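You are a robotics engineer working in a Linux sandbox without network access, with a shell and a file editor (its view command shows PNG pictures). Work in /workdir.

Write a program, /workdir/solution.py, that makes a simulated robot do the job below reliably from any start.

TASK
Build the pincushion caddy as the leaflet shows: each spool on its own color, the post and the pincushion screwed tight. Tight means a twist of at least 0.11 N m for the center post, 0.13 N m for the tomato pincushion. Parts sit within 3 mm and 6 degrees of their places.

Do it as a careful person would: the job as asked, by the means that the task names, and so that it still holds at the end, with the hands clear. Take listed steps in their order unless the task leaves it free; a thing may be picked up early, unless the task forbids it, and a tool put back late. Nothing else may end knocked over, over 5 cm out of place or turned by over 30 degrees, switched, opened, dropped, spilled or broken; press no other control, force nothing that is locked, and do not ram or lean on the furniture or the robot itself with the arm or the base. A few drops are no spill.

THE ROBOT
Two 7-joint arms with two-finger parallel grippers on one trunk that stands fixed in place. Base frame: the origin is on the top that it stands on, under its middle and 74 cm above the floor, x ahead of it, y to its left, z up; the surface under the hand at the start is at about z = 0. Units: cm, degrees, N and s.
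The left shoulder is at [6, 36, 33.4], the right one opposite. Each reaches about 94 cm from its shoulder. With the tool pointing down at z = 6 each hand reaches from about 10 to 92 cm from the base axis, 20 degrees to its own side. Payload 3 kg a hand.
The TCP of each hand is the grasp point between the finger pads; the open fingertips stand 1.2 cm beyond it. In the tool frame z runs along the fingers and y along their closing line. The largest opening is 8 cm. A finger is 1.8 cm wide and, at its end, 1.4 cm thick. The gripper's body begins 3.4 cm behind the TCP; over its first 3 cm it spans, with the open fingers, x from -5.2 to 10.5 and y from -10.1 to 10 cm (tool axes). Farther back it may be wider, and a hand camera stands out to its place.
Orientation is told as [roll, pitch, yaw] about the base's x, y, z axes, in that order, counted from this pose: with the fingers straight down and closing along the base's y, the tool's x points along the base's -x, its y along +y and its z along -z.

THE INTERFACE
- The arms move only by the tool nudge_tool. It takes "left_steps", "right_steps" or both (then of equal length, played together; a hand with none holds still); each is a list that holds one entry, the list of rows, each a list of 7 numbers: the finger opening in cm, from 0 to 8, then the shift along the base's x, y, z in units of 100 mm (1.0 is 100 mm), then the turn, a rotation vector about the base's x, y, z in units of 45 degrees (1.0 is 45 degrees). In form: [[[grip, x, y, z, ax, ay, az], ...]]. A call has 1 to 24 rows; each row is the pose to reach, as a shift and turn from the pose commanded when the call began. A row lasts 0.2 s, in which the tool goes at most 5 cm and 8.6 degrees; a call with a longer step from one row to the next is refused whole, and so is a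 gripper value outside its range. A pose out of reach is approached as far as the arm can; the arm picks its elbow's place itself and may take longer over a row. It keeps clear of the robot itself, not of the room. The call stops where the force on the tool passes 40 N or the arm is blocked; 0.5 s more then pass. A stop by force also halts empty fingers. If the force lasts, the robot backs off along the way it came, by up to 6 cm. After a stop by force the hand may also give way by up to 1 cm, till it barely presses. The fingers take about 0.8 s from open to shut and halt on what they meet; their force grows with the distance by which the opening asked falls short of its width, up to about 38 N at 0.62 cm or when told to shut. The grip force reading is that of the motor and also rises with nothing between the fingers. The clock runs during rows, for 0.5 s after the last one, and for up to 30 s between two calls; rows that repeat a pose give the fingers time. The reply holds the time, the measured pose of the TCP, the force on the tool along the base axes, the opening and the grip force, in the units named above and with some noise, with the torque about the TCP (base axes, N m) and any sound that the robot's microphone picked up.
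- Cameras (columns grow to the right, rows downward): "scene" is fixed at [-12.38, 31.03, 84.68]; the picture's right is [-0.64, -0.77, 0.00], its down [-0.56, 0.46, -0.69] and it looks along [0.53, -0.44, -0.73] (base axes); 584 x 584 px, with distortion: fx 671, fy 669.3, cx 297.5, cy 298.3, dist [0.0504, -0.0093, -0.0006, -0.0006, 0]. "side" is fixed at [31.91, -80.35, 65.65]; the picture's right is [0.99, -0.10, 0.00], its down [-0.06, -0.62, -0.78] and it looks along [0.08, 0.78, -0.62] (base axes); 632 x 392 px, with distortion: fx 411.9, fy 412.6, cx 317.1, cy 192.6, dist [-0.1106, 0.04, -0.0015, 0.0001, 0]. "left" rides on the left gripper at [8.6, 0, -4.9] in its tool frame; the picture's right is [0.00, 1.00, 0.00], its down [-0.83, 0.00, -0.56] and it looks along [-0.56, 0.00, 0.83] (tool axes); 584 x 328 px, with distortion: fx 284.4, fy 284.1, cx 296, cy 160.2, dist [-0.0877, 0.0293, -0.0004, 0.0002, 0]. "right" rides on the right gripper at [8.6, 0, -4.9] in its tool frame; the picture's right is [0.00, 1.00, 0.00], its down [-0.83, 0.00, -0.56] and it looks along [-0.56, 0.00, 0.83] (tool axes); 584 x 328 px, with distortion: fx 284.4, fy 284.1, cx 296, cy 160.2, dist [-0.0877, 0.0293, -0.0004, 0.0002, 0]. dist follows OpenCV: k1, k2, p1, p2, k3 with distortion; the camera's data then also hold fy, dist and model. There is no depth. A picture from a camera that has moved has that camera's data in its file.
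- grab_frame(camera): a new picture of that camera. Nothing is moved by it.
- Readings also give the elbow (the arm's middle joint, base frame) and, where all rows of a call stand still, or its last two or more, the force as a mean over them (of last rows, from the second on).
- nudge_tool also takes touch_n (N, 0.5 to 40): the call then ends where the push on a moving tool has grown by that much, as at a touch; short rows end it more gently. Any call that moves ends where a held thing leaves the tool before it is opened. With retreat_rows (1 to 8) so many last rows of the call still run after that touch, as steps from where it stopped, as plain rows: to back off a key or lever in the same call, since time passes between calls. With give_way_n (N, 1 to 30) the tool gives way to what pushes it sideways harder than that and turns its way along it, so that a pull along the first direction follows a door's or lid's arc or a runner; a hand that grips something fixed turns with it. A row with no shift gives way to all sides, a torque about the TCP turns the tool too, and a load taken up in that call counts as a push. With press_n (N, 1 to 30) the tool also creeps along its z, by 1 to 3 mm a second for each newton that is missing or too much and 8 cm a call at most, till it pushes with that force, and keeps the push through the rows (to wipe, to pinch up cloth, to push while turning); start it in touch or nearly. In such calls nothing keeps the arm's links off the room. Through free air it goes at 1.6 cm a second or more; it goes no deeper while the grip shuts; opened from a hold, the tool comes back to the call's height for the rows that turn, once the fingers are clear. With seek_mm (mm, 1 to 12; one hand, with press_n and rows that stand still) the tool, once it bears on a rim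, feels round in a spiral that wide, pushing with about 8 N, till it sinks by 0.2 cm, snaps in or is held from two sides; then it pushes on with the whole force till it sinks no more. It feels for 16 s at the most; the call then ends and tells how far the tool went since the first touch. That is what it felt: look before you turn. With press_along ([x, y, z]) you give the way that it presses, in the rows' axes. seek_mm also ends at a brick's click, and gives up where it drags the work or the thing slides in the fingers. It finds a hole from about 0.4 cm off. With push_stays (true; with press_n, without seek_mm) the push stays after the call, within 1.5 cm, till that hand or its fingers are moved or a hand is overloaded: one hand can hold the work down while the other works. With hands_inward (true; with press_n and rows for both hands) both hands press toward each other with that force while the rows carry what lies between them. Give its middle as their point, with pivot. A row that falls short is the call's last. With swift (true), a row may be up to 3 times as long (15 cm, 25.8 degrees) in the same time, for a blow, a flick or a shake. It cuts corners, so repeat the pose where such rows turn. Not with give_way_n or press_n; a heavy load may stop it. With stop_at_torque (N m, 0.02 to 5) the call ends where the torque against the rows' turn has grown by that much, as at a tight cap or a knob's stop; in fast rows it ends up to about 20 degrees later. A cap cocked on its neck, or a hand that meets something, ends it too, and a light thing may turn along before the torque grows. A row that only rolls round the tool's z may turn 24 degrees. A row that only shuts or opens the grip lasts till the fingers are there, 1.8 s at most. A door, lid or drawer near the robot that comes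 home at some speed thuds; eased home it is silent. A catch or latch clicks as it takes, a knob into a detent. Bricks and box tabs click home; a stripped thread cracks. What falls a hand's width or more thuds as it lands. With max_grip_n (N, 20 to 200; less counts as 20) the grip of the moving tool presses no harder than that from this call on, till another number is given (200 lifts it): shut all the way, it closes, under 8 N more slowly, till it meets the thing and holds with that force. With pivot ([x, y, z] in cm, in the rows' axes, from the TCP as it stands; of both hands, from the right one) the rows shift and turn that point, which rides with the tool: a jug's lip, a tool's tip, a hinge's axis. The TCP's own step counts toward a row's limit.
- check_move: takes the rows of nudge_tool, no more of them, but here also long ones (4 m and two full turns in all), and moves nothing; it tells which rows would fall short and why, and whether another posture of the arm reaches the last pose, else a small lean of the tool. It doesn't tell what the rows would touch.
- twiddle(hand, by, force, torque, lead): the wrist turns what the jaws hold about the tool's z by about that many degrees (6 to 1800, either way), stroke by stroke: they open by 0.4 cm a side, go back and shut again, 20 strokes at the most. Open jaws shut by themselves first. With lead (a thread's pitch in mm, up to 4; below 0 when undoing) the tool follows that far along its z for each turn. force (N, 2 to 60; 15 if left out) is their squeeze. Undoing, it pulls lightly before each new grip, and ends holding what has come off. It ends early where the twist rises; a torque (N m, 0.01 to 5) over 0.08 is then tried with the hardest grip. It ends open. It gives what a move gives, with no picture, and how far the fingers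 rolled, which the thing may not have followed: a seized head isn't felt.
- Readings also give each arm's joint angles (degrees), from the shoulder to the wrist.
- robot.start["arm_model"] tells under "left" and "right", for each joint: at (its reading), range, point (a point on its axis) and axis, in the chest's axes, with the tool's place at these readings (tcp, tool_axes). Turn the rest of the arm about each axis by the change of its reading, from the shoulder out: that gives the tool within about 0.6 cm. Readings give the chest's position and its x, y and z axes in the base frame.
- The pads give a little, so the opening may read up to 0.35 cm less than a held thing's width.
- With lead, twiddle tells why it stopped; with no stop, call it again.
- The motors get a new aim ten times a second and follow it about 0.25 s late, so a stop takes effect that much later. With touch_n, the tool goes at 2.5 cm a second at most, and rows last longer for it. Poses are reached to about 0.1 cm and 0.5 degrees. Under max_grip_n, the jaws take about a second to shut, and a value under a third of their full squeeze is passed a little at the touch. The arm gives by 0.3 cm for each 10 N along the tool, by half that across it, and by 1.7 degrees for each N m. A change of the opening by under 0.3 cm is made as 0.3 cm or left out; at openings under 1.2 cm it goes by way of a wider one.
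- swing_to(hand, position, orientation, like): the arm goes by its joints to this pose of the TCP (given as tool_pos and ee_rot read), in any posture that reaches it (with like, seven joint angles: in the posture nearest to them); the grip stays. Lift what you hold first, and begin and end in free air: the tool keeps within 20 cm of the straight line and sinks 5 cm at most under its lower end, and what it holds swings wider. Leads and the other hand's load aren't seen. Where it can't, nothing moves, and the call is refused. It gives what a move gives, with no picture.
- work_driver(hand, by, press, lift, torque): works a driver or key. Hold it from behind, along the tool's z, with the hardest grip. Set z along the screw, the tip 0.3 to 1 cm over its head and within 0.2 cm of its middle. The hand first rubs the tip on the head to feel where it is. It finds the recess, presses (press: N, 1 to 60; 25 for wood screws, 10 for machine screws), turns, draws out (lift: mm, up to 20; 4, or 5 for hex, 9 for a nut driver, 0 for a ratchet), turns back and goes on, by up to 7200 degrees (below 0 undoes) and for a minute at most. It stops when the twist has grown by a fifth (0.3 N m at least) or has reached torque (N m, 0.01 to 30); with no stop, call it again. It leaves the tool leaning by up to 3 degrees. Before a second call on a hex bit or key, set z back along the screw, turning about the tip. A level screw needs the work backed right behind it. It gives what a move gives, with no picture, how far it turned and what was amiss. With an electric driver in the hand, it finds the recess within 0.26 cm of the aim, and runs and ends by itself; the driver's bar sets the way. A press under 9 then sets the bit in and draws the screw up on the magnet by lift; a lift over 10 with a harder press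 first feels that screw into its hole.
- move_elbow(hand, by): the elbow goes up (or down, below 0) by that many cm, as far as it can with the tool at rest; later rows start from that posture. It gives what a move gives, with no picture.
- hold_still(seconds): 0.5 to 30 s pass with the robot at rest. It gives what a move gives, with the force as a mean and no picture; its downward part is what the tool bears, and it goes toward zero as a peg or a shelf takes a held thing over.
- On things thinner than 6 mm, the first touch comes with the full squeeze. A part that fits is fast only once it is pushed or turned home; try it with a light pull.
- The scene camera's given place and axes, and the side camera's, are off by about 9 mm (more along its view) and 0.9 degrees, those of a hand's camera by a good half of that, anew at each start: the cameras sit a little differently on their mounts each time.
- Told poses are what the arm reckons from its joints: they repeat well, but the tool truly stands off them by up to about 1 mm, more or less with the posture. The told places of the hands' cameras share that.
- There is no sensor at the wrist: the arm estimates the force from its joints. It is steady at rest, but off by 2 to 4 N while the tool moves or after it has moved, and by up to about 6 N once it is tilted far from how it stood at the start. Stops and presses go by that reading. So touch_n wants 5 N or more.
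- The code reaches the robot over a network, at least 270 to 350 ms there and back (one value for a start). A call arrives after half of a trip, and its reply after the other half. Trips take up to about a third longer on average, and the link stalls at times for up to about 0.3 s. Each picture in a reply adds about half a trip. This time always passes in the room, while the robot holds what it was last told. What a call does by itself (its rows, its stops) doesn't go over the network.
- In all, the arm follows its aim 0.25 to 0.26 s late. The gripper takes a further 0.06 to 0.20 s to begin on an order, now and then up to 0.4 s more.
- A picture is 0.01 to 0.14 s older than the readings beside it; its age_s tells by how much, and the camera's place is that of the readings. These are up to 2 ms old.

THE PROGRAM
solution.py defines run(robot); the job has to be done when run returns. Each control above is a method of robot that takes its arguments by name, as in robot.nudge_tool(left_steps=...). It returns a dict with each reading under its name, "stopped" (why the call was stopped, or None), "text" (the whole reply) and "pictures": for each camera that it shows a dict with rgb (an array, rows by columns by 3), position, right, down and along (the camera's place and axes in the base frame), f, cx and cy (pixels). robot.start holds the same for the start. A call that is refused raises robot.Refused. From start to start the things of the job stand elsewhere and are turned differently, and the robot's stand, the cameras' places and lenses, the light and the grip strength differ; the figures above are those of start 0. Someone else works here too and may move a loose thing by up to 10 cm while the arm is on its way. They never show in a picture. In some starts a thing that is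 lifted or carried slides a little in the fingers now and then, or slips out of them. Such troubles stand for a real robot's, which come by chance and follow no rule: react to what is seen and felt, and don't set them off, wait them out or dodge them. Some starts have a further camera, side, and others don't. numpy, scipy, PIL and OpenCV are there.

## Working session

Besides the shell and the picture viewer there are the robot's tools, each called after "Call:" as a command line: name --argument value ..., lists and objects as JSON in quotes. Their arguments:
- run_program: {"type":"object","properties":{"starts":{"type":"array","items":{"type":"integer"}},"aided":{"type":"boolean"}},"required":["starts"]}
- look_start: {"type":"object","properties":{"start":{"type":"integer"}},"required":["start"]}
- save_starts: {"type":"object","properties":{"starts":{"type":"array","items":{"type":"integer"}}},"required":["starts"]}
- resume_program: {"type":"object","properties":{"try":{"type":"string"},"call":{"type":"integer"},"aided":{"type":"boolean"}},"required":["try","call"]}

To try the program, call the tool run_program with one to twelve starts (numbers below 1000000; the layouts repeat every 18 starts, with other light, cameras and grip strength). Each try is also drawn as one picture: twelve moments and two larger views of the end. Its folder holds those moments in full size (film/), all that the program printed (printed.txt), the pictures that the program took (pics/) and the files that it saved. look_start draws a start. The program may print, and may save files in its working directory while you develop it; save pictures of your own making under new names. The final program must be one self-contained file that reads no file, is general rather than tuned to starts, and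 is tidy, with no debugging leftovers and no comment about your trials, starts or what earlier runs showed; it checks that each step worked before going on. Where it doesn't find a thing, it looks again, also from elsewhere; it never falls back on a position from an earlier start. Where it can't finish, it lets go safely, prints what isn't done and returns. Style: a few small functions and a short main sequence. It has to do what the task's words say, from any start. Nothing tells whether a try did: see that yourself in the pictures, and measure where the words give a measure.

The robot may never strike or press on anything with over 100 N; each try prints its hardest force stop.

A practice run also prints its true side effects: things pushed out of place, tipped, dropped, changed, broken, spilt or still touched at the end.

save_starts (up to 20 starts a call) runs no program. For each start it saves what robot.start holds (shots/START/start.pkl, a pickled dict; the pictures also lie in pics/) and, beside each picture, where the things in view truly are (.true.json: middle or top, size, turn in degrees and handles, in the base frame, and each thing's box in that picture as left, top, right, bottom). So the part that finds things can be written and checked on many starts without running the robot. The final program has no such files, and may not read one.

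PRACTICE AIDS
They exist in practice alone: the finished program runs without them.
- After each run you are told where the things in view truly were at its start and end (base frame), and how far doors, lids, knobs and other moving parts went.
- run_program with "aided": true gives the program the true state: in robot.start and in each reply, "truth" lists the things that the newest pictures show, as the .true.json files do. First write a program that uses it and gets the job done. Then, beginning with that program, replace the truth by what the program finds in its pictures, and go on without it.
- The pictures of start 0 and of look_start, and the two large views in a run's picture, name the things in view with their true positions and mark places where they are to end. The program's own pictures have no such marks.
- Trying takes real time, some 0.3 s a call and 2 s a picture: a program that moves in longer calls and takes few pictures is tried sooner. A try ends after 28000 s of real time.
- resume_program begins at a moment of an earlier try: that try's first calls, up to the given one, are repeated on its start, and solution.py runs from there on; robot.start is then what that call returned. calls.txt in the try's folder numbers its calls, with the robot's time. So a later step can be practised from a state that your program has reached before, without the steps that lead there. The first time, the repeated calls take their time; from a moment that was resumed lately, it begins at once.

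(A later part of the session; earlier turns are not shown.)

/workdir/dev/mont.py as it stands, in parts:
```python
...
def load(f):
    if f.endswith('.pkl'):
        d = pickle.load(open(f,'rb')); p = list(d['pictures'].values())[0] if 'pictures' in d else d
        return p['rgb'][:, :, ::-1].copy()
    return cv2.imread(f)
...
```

```bash
cd /workdir; ls dev view runs | head -150; cat dev/10_geometry.py dev/20_arm.py
```

```text
dev:
10_geometry.py
20_arm.py
30_shapes.py
40_vision.py
cal13.pkl
camlib.py
collect.py
exp2.py
exp3.py
exp4.py
exp5.py
exp_common.py
explib.py
explore1.py
model8.py
mont.py
t_geo.py
t_geo2.py
t_geo3.py
t_geo4.py
t_geo5.py
t_geo6.py
t_geolib.py
t_reach.py
t_spheres.py

runs:
002_start0
003_start0
004_start13
005_start9
006_start12
007_start8
008_start8
009_start8
010_start8
011_start8
012_start8
013_start8
014_start8
015_start1
015_start14
015_start6
016_start0
016_start1
016_start2
016_start3
016_start5
016_start6
017_start22
017_start25
017_start26
017_start27
017_start28
017_start29
017_start30
017_start31
017_start33
017_start34
017_start35
017_start37

view:
a.png
b.png
c.png
scene0.png
scene1.png
scene2.png
import itertools

import cv2
import numpy as np
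from numpy.linalg import inv, norm
from scipy.optimize import least_squares
from scipy.sparse.csgraph import dijkstra
from scipy.spatial.distance import cdist
from scipy.spatial.transform import Rotation

RANDOM = np.random.default_rng(0)


class Setback(Exception):
    """A step did not work out; it may be tried again after a fresh look."""


# ---------------------------------------------------------------- frames (4 x 4, cm and degrees)

def frame(place=(0, 0, 0), yaw=0.0, pitch=0.0, roll=0.0):
    T = np.eye(4)
    T[:3, :3] = Rotation.from_euler("xyz", [roll, pitch, yaw], degrees=True).as_matrix()
    T[:3, 3] = place
    return T


def along_z(length):
    return frame((0, 0, length))


def screw_step(v):
    """The frame of a shift v[:3] and a rotation vector v[3:] (radians)."""
    T = frame(v[:3])
    T[:3, :3] = Rotation.from_rotvec(v[3:6]).as_matrix()
    return T


def apply(T, points):
    return np.asarray(points, float) @ np.swapaxes(T[..., :3, :3], -1, -2) + T[..., None, :3, 3]


def tilt_of(T):
    return np.degrees(np.arccos(np.clip(T[2, 2], -1, 1)))


def levelled(T):
    """The frame with the same origin and z whose y is horizontal."""
    return frame(T[:3, 3], np.degrees(np.arctan2(T[1, 2], T[0, 2])), tilt_of(T))


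def distance(points, T, half):
    """Signed distance to a box (three half sizes) or a cylinder (radius, half height) about T."""
    local = (points - T[:3, 3]) @ T[:3, :3]
    if len(half) == 2:
        local = np.stack([np.hypot(local[..., 0], local[..., 1]), local[..., 2]], -1)
    over = np.abs(local) - half
    return norm(np.maximum(over, 0), axis=-1) + np.minimum(over.max(-1), 0)


DOWN = frame(pitch=180)


# ---------------------------------------------------------------- the arms

# Spheres (x, y, z, radius) that fill the hand, in the tool frame.
HAND = np.array(
    [(0, y, -6.2, 2.6) for y in np.linspace(-7.6, 7.6, 7)]
    + [(x, y, -4.7, 1.2) for x in (-0.8, 0.8) for y in (-9, 9)]
    + [(0, y, -9, 3.2) for y in (-6, -2, 2, 6)]
    + [(-4.4, y, z, 1.2) for y in (-1, 1) for z in (-5.4, -7.8)]
    + [(9.35, 0, -6.7, 2.2), (5, 0, -8.4, 1.3), (0, -6, -13.5, 3.5), (0, 6, -13.5, 3.5)]
    + [(0, 0, z, 5.0) for z in (-14, -19, -24)])
# One finger, with y counted from its pad.
FINGER = np.array([(x, 0.75, z, 0.6) for x in (-0.35, 0.35) for z in (0.55, -0.5)] + [(0, 1.7, -2.5, 1.0)])
# The mast between the arms, its foot, and the feet of the arms.
STAND = [(frame((0, 0, 4)), (5.5, 4)), (frame((-1.5, 0, 9)), (10, 3.5, 1.5)),
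         (frame((-6, 0, 50), pitch=-9), (3, 42))] + [
    solid for y in (-36, 36) for solid in ((frame((6, y, 4)), (8, 4)), (frame((6, y, 20)), (7, 20)),
                                           (frame((-2, y, 4)), (8, 10, 4)))]
READY = np.radians([0, -30, 0, 130, 0, 80, 0])
PARKED = np.radians([-60, -35, 0, 140, 0, 75, -45])
JOINT_MARGIN = np.radians([10, 10, 10, 4, 10, 10, 10])
WRIST_CURL = np.radians(140)


def hand_spheres(tool, opening, load=None):
    """Spheres of the hand at the tool frames, with a held thing (a sphere in the tool frame)."""
    finger = FINGER + (0, opening / 2, 0, 0)
    local = np.vstack([HAND, finger, finger * (1, -1, 1, 1)] + ([] if load is None else [load]))
    middles = apply(tool, local[:, :3])
    return np.concatenate([middles, np.broadcast_to(local[:, 3:], middles.shape[:-1] + (1,))], -1)


def clearance(spheres, solids):
    """The least gap between each set of spheres and the solids or the table."""
    middles = spheres[..., :3]
    gap = middles[..., 2]
    for T, half in solids:
        gap = np.minimum(gap, distance(middles, T, half))
    return (gap - spheres[..., 3]).min(-1)


class Arm:
    """One arm: its readings, its kinematics and its moves."""

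    def __init__(self, robot, side, readings):
        self.robot, self.side, self.readings = robot, side, readings
        self.other, self.load, self.grip = None, None, 8.0
        model = robot.start["arm_model"][side]
        chest = frame(robot.start["chest position"])
        chest[:3, :3] = np.transpose(robot.start["chest axes"])
        self.zero = np.radians(model["at"])
        self.low = np.radians(model["range"])[:, 0] + JOINT_MARGIN
        self.high = np.radians(model["range"])[:, 1] - JOINT_MARGIN
        self.high[5] = min(self.high[5], WRIST_CURL)
        self.points = apply(chest, model["point"])
        self.axes = model["axis"] @ chest[:3, :3].T
        self.axes /= norm(self.axes, axis=1, keepdims=True)
        self.twists = np.zeros((7, 4, 4))
        self.twists[:, :3, :3] = np.cross(np.eye(3), self.axes[:, None])
        self.twists[:, :3, 3] = np.cross(self.points, self.axes)
        self.zero_tool = frame(model["tcp"])
        self.zero_tool[:3, :3] = np.transpose(model["tool_axes"])
        self.zero_tool = chest @ self.zero_tool

    def read(self, name):
        return np.array(self.readings[f"{self.side}_{name}"])

    @property
    def tool(self):
        return frame(self.read("tool_pos"), *self.read("ee_rot")[::-1]) @ DOWN

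    @property
    def joints(self):
        return np.radians(self.read("joint angles"))

    def chain(self, q):
        """Tool frames, joint points and joint axes for rows of joint angles."""
        angle = (q - self.zero)[:, :, None, None]
        T = np.eye(4) + np.sin(angle) * self.twists + (1 - np.cos(angle)) * (self.twists @ self.twists)
        for j in range(1, 7):
            T[:, j] = T[:, j - 1] @ T[:, j]
        points = apply(T, self.points[:, None])[:, :, 0]
        return T[:, 6] @ self.zero_tool, points, (T[..., :3, :3] @ self.axes[..., None])[..., 0]

    def solve(self, tools, q, rounds):
        """Joint angles near q for the tool frames, and which of them get there."""
        for _ in range(rounds):
            at, points, axes = self.chain(q)
            turn = Rotation.from_matrix(tools[:, :3, :3] @ at[:, :3, :3].swapaxes(1, 2)).as_rotvec()
            miss = np.hstack([(tools[:, :3, 3] - at[:, :3, 3]) / 30, turn])
            J = np.concatenate([np.cross(axes, at[:, None, :3, 3] - points) / 30, axes], 2)
            J[(q <= self.low) | (q >= self.high)] *= 0.3
            step = (J @ np.linalg.solve(J.swapaxes(1, 2) @ J + 1e-3 * np.eye(6), miss[..., None]))[..., 0]
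            q = np.clip(q + step / np.maximum(1, 2 * np.abs(step).max(1, keepdims=True)), self.low, self.high)
        return q, norm(miss, axis=1) < 3e-3

    def links(self, q):
        """Tool frames and the spheres that fill the arm; the first four are at the shoulder."""
        tool, P, A = self.chain(q)
        shoulder, bend, elbow, wrist = P[:, 1], P[:, 2], P[:, 3], P[:, 4]
        forearm = A[:, 4] * np.sign(((wrist - elbow) * A[:, 4]).sum(1, keepdims=True))
        bar = A[:, 5] * (-1 if self.side == "left" else 1)
        spheres = [(shoulder + k * A[:, 1], 7.5) for k in (-6, 6)]
        spheres += [(shoulder + k * (bend - shoulder), 7.5) for k in (0.25, 0.5, 0.75)]
        spheres += [(elbow + k * A[:, 3], 7.5) for k in (-5.5, 5.5)]
        spheres += [(wrist - k * forearm, 7) for k in (22, 30)]
        spheres += [(wrist - k * forearm + 7.5 * bar, 5) for k in (7, 14)]
        spheres += [(wrist + k * bar, 6) for k in (-0.5, 7)]
        return tool, np.stack([np.column_stack([c, np.full(len(q), r)]) for c, r in spheres], 1)

    def room(self, q, solids, opening, load):
        """The gap between the arm, in each posture, and the solids, the stand and the other arm."""
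        tool, links = self.links(q)
        own = np.concatenate([links[:, 4:], hand_spheres(tool, opening, load)], 1)
        tool, links = self.other.links(self.other.joints[None])
        other = np.vstack([links[0], hand_spheres(tool[0], self.other.grip)])
        between = cdist(own[..., :3].reshape(-1, 3), other[:, :3]) - other[:, 3]
        between = (between.min(1).reshape(len(q), -1) - own[..., 3]).min(1)
        return np.minimum(clearance(own, solids + STAND), between - 2)

    def postures(self, paths, solids, opening, seeds=8):
        """For each path of tool frames, the best posture at its beginning and that posture's cost."""
        paths = np.repeat(paths, seeds, 0)
        to = paths[:, -1, :3, 3] - 20 * paths[:, -1, :3, 2] - self.points[0]
        q = READY + RANDOM.normal(size=(len(paths), 7)) * np.radians([0, 10, 35, 10, 35, 20, 70])
        q[:, 0] = np.arctan2(to[:, 1], to[:, 0]) * self.axes[0, 2] - q[:, 2]
        q[::seeds] = self.joints
        cost = np.zeros(len(paths))
        for k in range(paths.shape[1]):
            live = np.flatnonzero(np.isfinite(cost))
            if not len(live):
                break
            q[live], reached = self.solve(paths[live, -1 - k], q[live], 8 if k else 25)
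            spare = np.minimum(q[live] - self.low, self.high - q[live])
            gap = self.room(q[live], solids, opening, None)
            strain = np.exp(-spare / 0.15).sum(1) + np.exp(-np.maximum(gap, 0))
            strain += 0.1 * (q[live][:, [0, 2, 4]] ** 2).sum(1)
            cost[live] = np.where(reached & (gap > 0), np.maximum(cost[live], strain), np.inf)
        cost += 0.1 * norm(q - self.joints, axis=1)
        best = cost.reshape(-1, seeds).argmin(1) + np.arange(0, len(cost), seeds)
        return q[best], cost[best]

    def route(self, goal, solids):
        """Postures that lead to the goal by straight joint moves through free air."""
        ends = np.array([self.joints, goal])
        need = np.minimum(self.room(ends, solids, self.grip, self.load) - 0.3, 3.0)
        mixed = RANDOM.dirichlet([0.6, 0.6, 0.5], 150) @ np.vstack([ends, READY])
        mixed = np.clip(mixed + RANDOM.normal(size=mixed.shape) * 0.25, self.low, self.high)
        nodes = np.vstack([ends, mixed[self.room(mixed, solids, self.grip, self.load) > 4]])
        length = cdist(nodes, nodes) + 0.3
        for _ in range(300):
            before = dijkstra(length, indices=1, return_predecessors=True)[1]
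            if before[0] < 0:
                break
            way = [0]
            while way[-1] != 1:
                way.append(before[way[-1]])
            for a, b in zip(way, way[1:]):
                q = np.linspace(nodes[a], nodes[b], int(length[a, b] * 25))
                least = np.minimum(need + 5 * cdist(q, ends), 3.0).min(1)
                if (self.room(q, solids, self.grip, self.load) < least).any():
                    length[a, b] = length[b, a] = np.inf
                    break
            else:
                return nodes[way]
        raise Setback(f"no free way for the {self.side} arm")

    def call(self, control, **arguments):
        try:
            reply = getattr(self.robot, control)(**arguments)
        except self.robot.Refused as refusal:
            raise Setback(f"{control} was refused: {refusal}")
        self.readings.update(reply)
        return reply

    def swing(self, goal, solids):
        """Goes to a posture in short joint moves."""
        way = self.route(goal, solids)
        for a, b in zip(way, way[1:]):
            for q in np.linspace(a, b, int(np.abs(b - a).max() / 1.0) + 2)[1:]:
                tool = self.chain(q[None])[0][0]
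                angles = Rotation.from_matrix((tool @ DOWN)[:3, :3]).as_euler("xyz", degrees=True)
                reply = self.call("swing_to", hand=self.side, position=tool[:3, 3].tolist(),
                                  orientation=angles.tolist(), like=np.degrees(q).tolist())
                if reply["stopped"]:
                    raise Setback(f"the {self.side} arm was stopped: {reply['stopped']}")

    def nudge(self, rows, **options):
        """Plays rows of a shift (cm) and a rotation vector (degrees) with the present grip."""
        steps = [[self.grip, *(np.divide(row, [10] * 3 + [45] * 3).tolist())] for row in rows]
        return self.call("nudge_tool", **{f"{self.side}_steps": [steps]}, **options)

    def go(self, goal, step=2.0, **options):
        """Moves the tool in a straight line; gives the distance that is left."""
        here = self.tool
        turn = Rotation.from_matrix(goal[:3, :3] @ here[:3, :3].T).as_rotvec(degrees=True)
        move = np.r_[goal[:3, 3] - here[:3, 3], turn]
        count = min(24, int(max(norm(move[:3]) / step, norm(turn) / 6)) + 1)
        self.nudge(np.linspace(0 * move, move, count + 1)[1:], **options)
        return norm(goal[:3, 3] - self.tool[:3, 3])

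    def fingers(self, opening, **options):
        self.grip = float(opening)
        self.nudge(np.zeros((2, 6)), **options)
        return float(self.read("gripper_width"))
```

```bash
cd /workdir; cat dev/30_shapes.py dev/40_vision.py; cat dev/t_geo6.py; cat dev/t_geolib.py
```

```text
# ---------------------------------------------------------------- the things

# Colours as log(red / green), log(blue / green) and log(brightness), against the cream of the base.
PAINTS = {k: (0, 0, 0) for k in "cream wood brown brass red leaf teal purple yellow pink blue dark felt paper mat".split()}
PAINT = {name: i for i, name in enumerate(PAINTS)}


class Shape:
    """Skin rows hold a point, its normal, an area and a paint; crease rows a point, its tangent
    and the normals on either side; solids are what hides other things and what the hand avoids."""

    def __init__(self, skin=(), creases=(), solids=()):
        self.skin, self.creases = np.reshape(skin, (-1, 8)), np.reshape(creases, (-1, 12))
        self.solids = list(solids)

    def __add__(self, other):
        return Shape(np.vstack([self.skin, other.skin]), np.vstack([self.creases, other.creases]),
                     self.solids + other.solids)

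    def moved(self, T):
        skin, creases = self.skin.copy(), self.creases.reshape(-1, 4, 3) @ T[:3, :3].T
        skin[:, :3], skin[:, 3:6] = apply(T, skin[:, :3]), skin[:, 3:6] @ T[:3, :3].T
        creases[:, 0] += T[:3, 3]
        return Shape(skin, creases, [(T @ at, half) for at, half in self.solids])


def cylinder(radius, bottom, top):
    return along_z((bottom + top) / 2), (radius, (top - bottom) / 2)


def lathe(profile, solids=()):
    """A turned shape; the profile (radius, z, paint up to the next point) runs up the outside."""
    def around(*vectors, count):
        turns = Rotation.from_euler("z", np.arange(count)[:, None] * 2 * np.pi / count)
        return np.hstack([turns.apply(v) for v in vectors])

    corners = np.array([(r, 0, z) for r, z, _ in profile])
    sides = np.diff(corners, axis=0)
    normals = np.cross((0, 1, 0), sides) / norm(sides, axis=1, keepdims=True)
    skin, creases = [], []
    for k, (side, normal) in enumerate(zip(sides, normals)):
        rings = int(norm(side) / 0.3) + 1
        for point in corners[k] + np.outer(np.arange(rings) + 0.5, side) / rings:
            rest = (point[0] * norm(side) / rings * np.pi / 36, PAINT[profile[k][2]])
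            skin.append(np.hstack([around(point, normal, count=72), np.tile(rest, (72, 1))]))
        if k:
            other = normals[k - 1] if profile[k][2] == profile[k - 1][2] else -normal
            creases.append(around(corners[k], (0, 1, 0), other, normal, count=int(18 + 20 * corners[k, 0])))
    return Shape(np.vstack(skin), np.vstack(creases) if creases else (), solids)


def spot(radius, z, paint):
    """A painted disc or a hole in a face that looks up."""
    return lathe([(radius + 0.01, z, "cream"), (radius, z, paint), (0, z, None)])




# ---------------------------------------------------------------- pictures

class View:
    """A picture and the camera that took it."""

    def __init__(self, picture, mount=np.eye(4)):
        self.told = frame(picture["position"])
        self.told[:3, :3] = np.transpose([picture["right"], picture["down"], picture["along"]])
        self.mount = mount
        self.focal = np.array([picture["f"], picture.get("fy", picture["f"])])
        self.middle = np.array([picture["cx"], picture["cy"]])
        self.dist = np.array(picture.get("dist", np.zeros(5)), float)
        self.rgb = picture["rgb"]
        self.usable = np.zeros(self.rgb.shape[:2], np.float32)
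        self.usable[2:-2, 2:-2] = 1
        self.tones = cv2.cvtColor(self.rgb.astype(np.float32) / 255, cv2.COLOR_RGB2Lab) * np.float32([0.7, 1, 1])

    @property
    def eye(self):
        return (self.told @ self.mount)[:3, 3]

    def project(self, points, mount=None):
        camera = self.told @ (self.mount if mount is None else mount)
        local = (points - camera[:3, 3]) @ camera[:3, :3]
        xy = np.clip(local[..., :2] / np.maximum(local[..., 2:], 1e-3), -3, 3)
        k1, k2, p1, p2, k3 = self.dist
        r2 = (xy ** 2).sum(-1, keepdims=True)
        xy = xy * (1 + r2 * (k1 + r2 * (k2 + r2 * k3)) + 2 * xy @ [[p2], [p1]]) + r2 * (p2, p1)
        return xy * self.focal + self.middle

    def sample(self, image, pixels):
        grid = np.float32(pixels).reshape(len(pixels), -1, 2)
        return cv2.remap(image, grid, None, cv2.INTER_LINEAR).reshape(pixels.shape[:-1] + image.shape[2:])

    def hidden(self, points, solids):
        """Which points lie behind a solid."""
        ray = self.eye - points
        steps = np.geomspace(0.3, 10, 24)[:, None, None] * ray / norm(ray, axis=1, keepdims=True)
        hidden = np.zeros(len(points), bool)
        for T, half in solids:
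            hidden |= distance(points + steps, T, half).min(0) < -0.04
        return hidden

    def outline(self, shape, T, others=()):
        """The points of the shape that show as edges, where they show, and the edges' normals."""
        eye = apply(inv(T), [self.eye])[0]
        skin, creases = shape.skin, shape.creases
        sight = (eye - skin[:, :3]) / norm(eye - skin[:, :3], axis=1, keepdims=True)
        limb = (np.abs((sight * skin[:, 3:6]).sum(1)) < 0.044 * norm(sight[:, :2], axis=1)) & (np.abs(skin[:, 5]) < 0.99)
        facing = (creases[:, 6:].reshape(-1, 2, 3) * (eye - creases[:, None, :3])).sum(2).prod(1) < 0
        points = np.vstack([skin[limb, :3], creases[facing, :3]])
        tangents = np.vstack([np.cross(sight[limb], skin[limb, 3:6]), creases[facing, 3:6]])
        pixels = self.project(apply(T, points))
        normals = (self.project(apply(T, points + 0.01 * tangents)) - pixels) @ [[0, 1], [-1, 0]]
        solids = [(T @ at, half) for at, half in shape.solids] + list(others)
        keep = (self.sample(self.usable, pixels) > 0.99) & ~self.hidden(apply(T, points), solids)
        return points[keep], pixels[keep], normals[keep] / (norm(normals[keep], axis=1, keepdims=True) + 1e-9)

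    def edges(self, shape, T, reach, others=()):
        """Edge points of the shape, the pixels of the nearby edges, their normals and weights."""
        points, pixels, normals = self.outline(shape, T, others)
        if not len(points):
            return points, pixels, normals, np.zeros(0)
        steps = np.arange(-reach - 1, reach + 1.1, 0.5)
        lines = pixels[:, None] + steps[:, None] * normals[:, None]
        beside = normals[:, None] @ [[0, 1], [-1, 0]]
        tones = sum(self.sample(self.tones, lines + k * beside) for k in (-1, 0, 1)) / 3
        slope = norm(tones[:, 2:] - tones[:, :-2], axis=2)
        before, at, after = slope[:, :-2], slope[:, 1:-1], slope[:, 2:]
        peaks = at * (at >= before) * (at > after) * np.exp(-0.7 * (steps[2:-2] / reach) ** 2)
        best = np.arange(len(points)), peaks.argmax(1)
        offset = steps[2:-2][best[1]] + 0.25 * (after - before)[best] / ((2 * at - before - after)[best] + 1e-6)
        weights = np.clip(peaks[best] / 5 - 0.2, 0, 1)
        return points, pixels + np.where(weights > 0, offset, 0)[:, None] * normals, normals, weights


def adjust(misses, weights, v, looseness, scale):
    """Robust Gauss-Newton steps on misses(v); each v is also held to zero within its looseness."""
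    for _ in range(4):
        miss = misses(v)
        J = np.transpose([(misses(v + step) - miss) / 1e-4 for step in 1e-4 * np.eye(len(v))])
        trust = weights / (1 + (miss / scale) ** 2) ** 2
        prior = 1 / np.square(looseness)
        v = v - np.linalg.solve((J.T * trust) @ J + np.diag(prior), (J.T * trust) @ miss + prior * v)
    return v
exec(open('/workdir/dev/t_geolib.py').read())
from scipy.spatial import cKDTree
mount={'left':screw_step(np.r_[-0.128,0.113,0.199,np.radians([-0.061,0.168,0.317])]),'right':screw_step(np.r_[-0.114,-0.258,-0.213,np.radians([-0.076,0.259,-0.171])])}
exec(open('/workdir/dev/20_arm.py').read())
class Rb: start=pickle.load(open('/workdir/shots/13/start.pkl','rb'))
armR=Arm(Rb,'right',Rb.start); dq=np.radians([-0.005,0.163,0.284,-0.221,-0.011,0.345,0])
def views(tag):
    out=[]
    for e in log:
        if e['tag'] in tag:
            v=View(e['pic'],mount[e['side']]); v.side=e['side']; v.usable[245:,:210]=0; v.usable[245:,390:]=0; out.append(v)
            if v.side=='right':
                q=e['q']['right'][None]; v.told=frame((0.159,-0.127,0.014))@armR.chain(q+dq)[0][0]@inv(armR.chain(q)[0][0])@v.told
            else: v.told=frame((-0.125,0.044,-0.084))@v.told
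    return out
def base(g):
    R,c=g['R'],g['c']
    s=lathe([(0,-1.4,'cream'),(R,-1.4,'cream')]+[(R-c+c*np.cos(a),-c+c*np.sin(a),'cream') for a in np.linspace(0,np.pi/2,4)]+[(0,0,None)],[cylinder(6,-1.4,-0.1)])
    s+=lathe([(g['st'],0.0,'cream'),(g['st'],0.01,'brass'),(g['st'],g['sh']-0.1,'brass'),(g['st']-0.1,g['sh'],'brass'),(0,g['sh'],None)],[cylinder(0.38,0,0.9)])
    for k in range(4):
        s+=(spot(g['d'],0,'pink')+lathe([(g['p'],0.3,'brass'),(g['p'],5.2,None)],[cylinder(0.2,0,5.6)])).moved(frame(yaw=45+90*k)@frame((g['o'],0,0)))
    return s
def plate(g):
    t=np.linspace(-2.2,2.2,45); x=g['c']+g['a']*np.cos(t); y=g['b']*np.sin(t)*(1+g['e']*np.cos(t)+g['f']*np.cos(t)**2)
    p=np.c_[x,y,0*x]; d=np.gradient(p,axis=0); d/=norm(d,axis=1,keepdims=True); up=np.tile((0,0,1.),(len(t),1)); out=np.cross(d,up)
    hole=lambda r:lathe([(r+0.01,0.5,'teal'),(r,0.5,'teal'),(r,0.4,None)])
    pet=Shape((),np.r_[np.c_[p+(0,0,g['top']),d,up,out],np.c_[p+(0,0,0.5-g['top']),d,-up,out]])+hole(g['h']).moved(frame((g['o'],0,0)))
    s=hole(g['m'])
    for k in range(4): s+=pet.moved(frame(yaw=45+90*k))
    s.skin=s.skin[:0]
    return s
def post(g):
    R,H,r,top,c=g['R'],g['H'],g['r'],6.4,g['c']
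    return lathe([(0,0,'dark'),(0.45,0,'brown'),(R-c,0,'brown'),(R,c,'brown'),(R,H-c,'brown'),(R-c,H,'brown'),(r,H,'brass'),(r,top-0.1,'brass'),(r-0.1,top,'brass'),(0,top,None)],[cylinder(R,0,H),cylinder(r,H,top)])
def tomato(g):
    t=np.linspace(-1.3,1.5,14); sp=lambda v,e:np.sign(v)*np.abs(v)**e
    return lathe([(g['R']*sp(np.cos(a),g['e']),2.1+(g['up'] if a>0 else g['dn'])*sp(np.sin(a),g['e']),'red') for a in t])
def sp(g):
    R,H,r,f,h,c,d=g['R'],4.3,g['r'],g['f'],g['h'],g['c'],g['d']
    end=[(h,d),(R-c,0),(R,c),(R,f-0.1),(r,f)]
    prof=[(0,d,'dark')]+[(a,b,'wood') for a,b in end[:-1]]+[(r,f,'yellow')]+[(a,H-b,'wood') for a,b in end[:0:-1]]+[(h,H-d,'dark'),(0,H-d,None)]
    return lathe(prof,[cylinder(1.42,0.1,H-0.1)])
ims=[]
vs=views(['base']); s,T=fitshape(base,dict(R=6.2,c=0.4,st=0.38,sh=1.0,d=1.73,p=0.18,o=4.0),frame((32,1,1.7)),vs,False,(1,1,1,0,0,1)); ims+=[draw(vs[0],s,T,1.9,115),draw(vs[8],s,T,1.6,135)]
vs=views(['plate']); s,T=fitshape(plate,dict(c=2.9,a=2.35,b=1.6,e=0,f=0,h=0.3,o=4,m=0.47,top=0.48),frame((36.8,-20.0,2.2),-1),vs,free=(1,1,1,0,0,1)); ims+=[draw(vs[0],s,T,2.3,95),draw(vs[3],s,T,2.3,95)]
vs=views(['post']); s,T=fitshape(post,dict(R=1.1,H=4.6,r=0.38,c=0.1),frame((34.3,-12.6,1)),vs); ims+=[draw(vs[0],s,T,2.9,75),draw(vs[3],s,T,2.9,75)]
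g=dict(R=1.48,r=1.42,f=0.35,h=0.27,c=0.1,d=0.03)
vs=views(['spoolup']); s,T=fitshape(sp,g,frame((42.5,16.7,1)),vs); ims+=[draw(vs[0],s,T,3.6,60),draw(vs[3],s,T,3.6,60)]
vs=views(['spoolly']); s,T=fitshape(sp,g,frame((26.85,10.15,1.75),-90,90),vs,free=(1,1,1,1,1,0)); ims+=[draw(vs[0],s,T,3.6,60),draw(vs[2],s,T,3.6,60)]
vs=views(['tomato']); s,T=fitshape(tomato,dict(R=2.75,e=1,up=2.1,dn=2.1),frame((21,-22.6,1)),vs,free=(1,1,0,0,0,0)); ims+=[draw(vs[0],s,T,3.3,66),draw(vs[2],s,T,3.3,66)]
ims=[cv2.resize(i,(400,400)) for i in ims]
cv2.imwrite('/workdir/view/a.png',np.vstack([np.hstack(ims[k:k+4]) for k in (0,4,8)]))
import sys,pickle
for f in ('10_geometry','30_shapes','40_vision'): exec(open(f'/workdir/dev/{f}.py').read())
np.set_printoptions(suppress=True,precision=3,linewidth=170)
log=pickle.load(open('/workdir/runs/004_start13/log.pkl','rb')); v0=pickle.load(open('/workdir/dev/cal13.pkl','rb'))
mount={'left':screw_step(v0[:6]),'right':screw_step(v0[6:12])}
def views(tag):
    out=[]
    for e in log:
        if e['tag'] in tag:
            v=View(e['pic'],mount[e['side']]); v.side=e['side']; v.usable[245:,:210]=0; v.usable[245:,390:]=0; out.append(v)
    return out
def draw(v,shape,T,sc=3,box=95):
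    pts,px,n,w=v.edges(shape,T,2); p0=v.project(apply(T,pts)); c=p0.mean(0)
    M=np.float32([[sc,0,box*sc-c[0]*sc],[0,sc,box*sc-c[1]*sc]])
    im=cv2.warpAffine(v.rgb[:,:,::-1].copy(),M,(int(2*box*sc),)*2,flags=cv2.INTER_CUBIC)
    for a,b,ww in zip(p0,px,w):
        cv2.circle(im,tuple(np.round((M@np.r_[a,1])*16).astype(int).tolist()),12,(0,255,0) if norm(a-b)<0.6 and ww>0.2 else (0,0,255),-1,cv2.LINE_AA,4)
    return im
def fitshape(make,g,T,vs,cal=False,free=(1,1,1,0,0,0),loose=None):
    keys=list(g); x=np.zeros(6+len(keys)+(12 if cal else 0)); g0=np.array([g[k] for k in keys])
    L=np.r_[np.where(free,1,1e-5),np.full(len(keys),0.3) if loose is None else loose,[1]*(12 if cal else 0)]
    G=lambda x:dict(zip(keys,g0+x[6:6+len(keys)]))
    M=lambda x,s:mount[s]@screw_step(x[-12:][(0 if s=='left' else 6):][:6]) if cal else mount[s]
    allp=lambda s:np.vstack([s.skin[:,:3],s.creases[:,:3]])
    for reach in (4,3,2,2,1.5):
        sh=make(G(x)); P=allp(sh); found=[]
        from scipy.spatial import cKDTree
        tree=cKDTree(P)
        dP=[]
        for k in range(len(keys)):
            xx=x.copy(); xx[6+k]+=1e-6; Q=allp(make(G(xx))); dP.append((Q-P)/1e-6 if Q.shape==P.shape else 0*P)
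        dP=np.array(dP).reshape(len(keys),len(P),3); xs=x.copy()
        for v in vs:
            v.mount=M(x,v.side); p,px,n,w=v.edges(sh,T@screw_step(x[:6]),reach); found.append((tree.query(p)[1],px,n,w))
        def misses(x):
            d=(x-xs)[6:6+len(keys)]
            return np.concatenate([((v.project(apply(T@screw_step(x[:6]),P[i]+np.tensordot(d,dP[:,i],1)),M(x,v.side))-px)*n).sum(1) for v,(i,px,n,w) in zip(vs,found)])
        x=adjust(misses,np.concatenate([f[3] for f in found]),x,L,reach/2)
    m=misses(x); print({k:round(float(a),3) for k,a in G(x).items()},(T@screw_step(x[:6]))[:3,3],x[3:6]*57.3,'med',np.median(np.abs(m)).round(3),'inl',(np.abs(m)<0.6).mean().round(2))
    if cal:
        new={s:M(x,s) for s in mount}; mount.update(new)
        for s in mount: print(s,mount[s][:3,3],Rotation.from_matrix(mount[s][:3,:3]).as_rotvec(degrees=True))
    return make(G(x)),T@screw_step(x[:6])
def base(g):
    R,c=g['R'],g['c']
    s=lathe([(0,-1.4,'cream'),(R,-1.4,'cream')]+[(R-c+c*np.cos(a),-c+c*np.sin(a),'cream') for a in np.linspace(0,np.pi/2,5)]+[(0,0,None)],[cylinder(6,-1.4,-0.1)])
    s.creases=s.creases[:0]
    s+=lathe([(g['st'],0.01,'brass'),(g['st'],g['sh']-0.1,'brass'),(g['st']-0.1,g['sh'],'brass'),(0,g['sh'],None)],[cylinder(0.4,0,0.9)])
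    for k in range(4):
        s+=(spot(g['d'],0,'pink')+lathe([(g['p'],0.3,'brass'),(g['p'],5.2,None)],[cylinder(0.2,0,5.6)])).moved(frame(yaw=45+90*k)@frame((g['o'],0,0)))
    return s
def plate(g):
    t=np.linspace(-2.05,2.05,45); x=g['c']+g['a']*np.cos(t); y=g['b']*np.sin(t)*(1+g['e']*np.cos(t))
    p=np.c_[x,y,0*x+0.5]; d=np.gradient(p,axis=0); d/=norm(d,axis=1,keepdims=True); up=np.tile((0,0,1),(len(t),1))
    pet=Shape((),np.c_[p,d,up,up])+spot(g['h'],0.5,'dark').moved(frame((g['o'],0,0)))
    s=spot(g['m'],0.5,'dark')
    for k in range(4): s+=pet.moved(frame(yaw=45+90*k))
    return s
def post(g):
    R,H,r,top=g['R'],g['H'],g['r'],g['top']
    return lathe([(0,0,'dark'),(0.45,0,'brown'),(R,0,'brown'),(R,H,'brown'),(r,H,'brass'),(r,top,'brass'),(0,top,None)],[cylinder(R,0,H),cylinder(r,H,top)])
def tomato(g):
    t=np.linspace(-g['t0'],1.5,20); sp=lambda v,e:np.sign(v)*np.abs(v)**e
    return lathe([(g['R']*sp(np.cos(a),g['e']),g['z']+(g['up'] if a>0 else g['dn'])*sp(np.sin(a),g['e']),'red') for a in t])
def sp(g): return spool('yellow',g)
```

```bash
cd /workdir; cat dev/exp_common.py dev/collect.py; cat dev/mont.py
```

```text
import pickle
np.set_printoptions(suppress=True, precision=2, linewidth=170)
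CAM = frame((8.6, 0, -4.9)); CAM[:3, :3] = np.array([[0, 1, 0], [-0.827, 0, -0.5623], [-0.5623, 0, 0.827]]).T
def view(target, dist, yaw, lean, spin=0):
    cam = frame(target, yaw) @ frame(pitch=-lean) @ along_z(dist) @ frame(yaw=90+spin) @ frame(roll=180)
    return cam @ inv(CAM)
def truth_solids(truth):
    out = []
    for t in truth:
        if 'leaflet' in t['name']:
            out.append((frame(t['centre'], t['yaw'] + 90, 35) @ frame((10, 0, 0)), (10, 21, 16.3)))
            out.append((frame((t['centre'][0] + 22, 0, 50)), (10, 200, 100)))
    return out
def say(a, tag, r=None):
    print(tag, a.read('tool_pos'), a.read('ee_rot'), 'F', a.read('contact_force'), 'T', a.read('ft_torque'), 'w', a.read('gripper_width'), a.read('grip_force'), (r or {}).get('stopped') or '')
def extra(r):
    print('   ', {k: v for k, v in r.items() if not k.startswith(('left_', 'right_', 'chest')) and k not in ('text', 'pictures', 'truth')})
    print('    TEXT', ' / '.join(l for l in r['text'].splitlines() if not l.startswith(('left_', 'right_', 'chest', 'time_s')))[:600])
class Rig:
    def __init__(s, robot):
        s.robot = robot; s.rd = dict(robot.start); s.L, s.R = [Arm(robot, x, s.rd) for x in ('left', 'right')]
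        s.L.other, s.R.other = s.R, s.L; s.truth = {}
        s.note(robot.start.get('truth', []))
    def note(s, truth):
        for t in truth: s.truth[t['name']] = t
        if 'caddy leaflet' in s.truth:
            s.solids = truth_solids([s.truth['caddy leaflet']]); s.high = s.solids + [(frame((28, 0, 3)), (20, 45, 4.5))]
    def tr(s, a, *names):
        r = s.robot.grab_frame(camera=a.side); s.note(r['truth'])
        print('   truth', [(t['centre'], t['yaw'], t['tilt']) for t in r['truth'] if any(n in t['name'] for n in names or ('post', 'base'))]); return r['truth']
    def over(s, a, place, yaws=range(-180, 180, 15), opening=4.5, up=10):
        gs = [frame(place, y) @ DOWN for y in yaws]
        q, c = a.postures(np.array([[frame((0, 0, up)) @ g, g] for g in gs]), s.solids, opening, 8)
        k = c.argmin(); assert np.isfinite(c[k]); print('over', list(yaws)[k], np.degrees(q[k]).round(), c[k].round(2))
        a.swing(q[k], s.high); assert a.go(frame((0, 0, up)) @ gs[k]) < 0.3
        return gs[k]

def run(robot):
    s = Rig(robot); L, R = s.L, s.R; T = s.truth; log = []
    cam = {}
    for a in (L, R):
        p = robot.start['pictures'][a.side]; told = frame(p['position']); told[:3, :3] = np.transpose([p['right'], p['down'], p['along']])
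        cam[a.side] = inv(a.tool) @ told
    def snap(a, tag):
        a.call('hold_still', seconds=0.5); r = robot.grab_frame(camera=a.side); s.note(r['truth'])
        log.append(dict(tag=tag, pic=r['pictures'][a.side], side=a.side, tool=a.tool, width=float(a.read('gripper_width')), q={x.side: x.joints for x in (L, R)}, truth=r['truth']))
    def look(a, tag, target, dist, leans, solids, yaws=(-15, 0, 15)):
        tools = np.array([[view(target, dist, y, l)] for y in yaws for l in leans])
        q, c = a.postures(tools, solids, 0, 8)
        for k in c.argsort():
            if not np.isfinite(c[k]): break
            try: a.swing(q[k], solids); return snap(a, tag)
            except Setback as e: print('REFUSED', a.side, np.degrees(a.joints).round(), np.degrees(q[k]).round(), c[k].round(2), e)
        print('no', tag, target)
    blind = [(frame((40, 0, 0)), (28, 60, 28)), (frame((70, 0, 0)), (10, 200, 200))]
    for a in (L, R): a.grip = 0; a.go(frame((0, 0, 42 - a.tool[2, 3])) @ a.tool, 3); a.go(frame((42 - a.tool[0, 3], 0, 0)) @ a.tool, 3)
    for a in (L, R):
        a.other.swing(PARKED, blind if a is L else s.high)
        look(a, 'first', (30, 0, 0), 50, (15,), blind if a is L else s.high, (0,))
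        b = np.array(T['caddy base']['centre'][:2] + [1.7])
        paths = np.array([[frame(b + (d, d * (-1 if a is L else 1), h), y + r) @ DOWN for r, h in ((0, 18), (0, 12), (80, 12), (160, 12), (240, 12))] for y in range(0, 360, 30) for d in (0, 2, 4)])
        q, c = a.postures(paths, s.high, 0, 8); k = (c + np.tile((0, 0.2, 0.5), 12)).argmin(); print(a.side, k % 3, c[k].round(2), end=' ')
        a.swing(q[k], s.high)
        for t in paths[k]: a.go(t); snap(a, 'cal')
        for dy in (-12, 5, 22): look(a, 'survey', b + (-3, dy * (1 if a is L else -1), -1.7), 40, (10,), s.high)
    pickle.dump(dict(log=log, cam=cam, truth=s.truth), open('log.pkl', 'wb'))
import sys, cv2, numpy as np, pickle
def load(f):
    if f.endswith('.pkl'):
        d = pickle.load(open(f,'rb')); p = list(d['pictures'].values())[0] if 'pictures' in d else d
        return p['rgb'][:, :, ::-1].copy()
    return cv2.imread(f)
out, cols, sc = sys.argv[1], int(sys.argv[2]), float(sys.argv[3])
ims = [load(f) for f in sys.argv[4:]]
ims = [cv2.resize(i, None, fx=sc, fy=sc, interpolation=cv2.INTER_CUBIC if sc>1 else cv2.INTER_AREA) for i in ims]
for i,f in zip(ims, sys.argv[4:]): cv2.putText(i, '/'.join(f.split('/')[-1:])[:-4], (3,14), 0, 0.5, (0,255,255), 1)
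H = max(i.shape[0] for i in ims); W = max(i.shape[1] for i in ims)
ims = [cv2.copyMakeBorder(i, 0, H-i.shape[0], 0, W-i.shape[1], 0) for i in ims]
while len(ims) % cols: ims.append(np.zeros_like(ims[0]))
cv2.imwrite(out, np.vstack([np.hstack(ims[k:k+cols]) for k in range(0, len(ims), cols)]))
```

```bash
cd /workdir; cat > dev/t_show.py <<'E'
import pickle,sys,cv2,numpy as np,glob
def logs():
    return {int(f.split('start')[1].split('/')[0]):f for f in ['runs/015_start14/log.pkl']+glob.glob('runs/016_*/log.pkl')+glob.glob('runs/017_*/log.pkl')}
if __name__=='__main__':
    d=pickle.load(open(logs()[int(sys.argv[1])],'rb'))
    ims=[e['pic']['rgb'][:,:,::-1] for e in d['log'][:9]]
    cv2.imwrite('view/a.png',np.vstack([np.hstack(ims[k:k+3]) for k in (0,3,6)]))
    for t in d['truth'].values(): print({k:v for k,v in t.items() if k!='box'})
    print({k:(v if k!='rgb' else 0) for k,v in d['log'][0]['pic'].items()})
E
python3 dev/t_show.py 14
```

```text
{'name': 'silk spool', 'centre': [22.9, 21.4, 3.2], 'size': [3.0, 2.9, 4.3], 'yaw': 14.0, 'tilt': 0, 'foot_top_z': [1.0, 5.3]}
{'name': 'petal plate', 'centre': [37.0, -13.0, 2.5], 'size': [8.3, 8.3, 0.5], 'yaw': -90.0, 'tilt': 0, 'foot_top_z': [2.2, 2.7]}
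{'name': 'center post', 'centre': [39.4, 0.1, 1.4], 'size': [2.2, 2.2, 6.4], 'yaw': -1.0, 'tilt': 90, 'foot_top_z': [-0.1, 2.9]}
{'name': 'tomato pincushion', 'centre': [16.7, -19.4, 2.3], 'size': [5.5, 5.5, 4.2], 'yaw': 84.0, 'tilt': 50, 'foot_top_z': [-1.8, 6.4]}
{'name': 'caddy leaflet', 'centre': [58.3, 1.1, 13.3], 'size': [42.0, 19.3, 26.5], 'yaw': -87.0, 'tilt': 0, 'foot_top_z': [0.0, 26.5]}
{'name': 'caddy spool board', 'centre': [32.0, 25.5, 0.5], 'size': [19.0, 25.0, 1.0], 'yaw': -90.0, 'tilt': 0, 'foot_top_z': [0.0, 1.0]}
{'name': 'caddy base', 'centre': [32.0, 6.0, 3.8], 'size': [12.4, 12.4, 7.0], 'yaw': -90.0, 'tilt': 0, 'foot_top_z': [0.3, 7.3]}
{'name': 'caddy cutting mat', 'centre': [32.0, 6.0, 0.2], 'size': [17.0, 25.0, 0.3], 'yaw': -90.0, 'tilt': 0, 'foot_top_z': [0.0, 0.3]}
{'name': 'caddy parts board', 'centre': [32.0, -13.5, 1.1], 'size': [19.0, 25.0, 2.2], 'yaw': -90.0, 'tilt': 0, 'foot_top_z': [0.0, 2.2]}
{'position': array([17.12,  0.11, 48.33]), 'right': array([-0.0032,  1.    , -0.0011]), 'down': array([0.9654, 0.0033, 0.2606]), 'along': array([ 2.606e-01, -2.000e-04, -9.654e-01]), 'f': 284.4, 'cx': 296.0, 'cy': 160.2, 'fy': 284.1, 'dist': array([-0.0877,  0.0293, -0.0004,  0.0002,  0.    ]), 'model': 'radial', 'age_s': 0.108, 'rgb': 0}
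```

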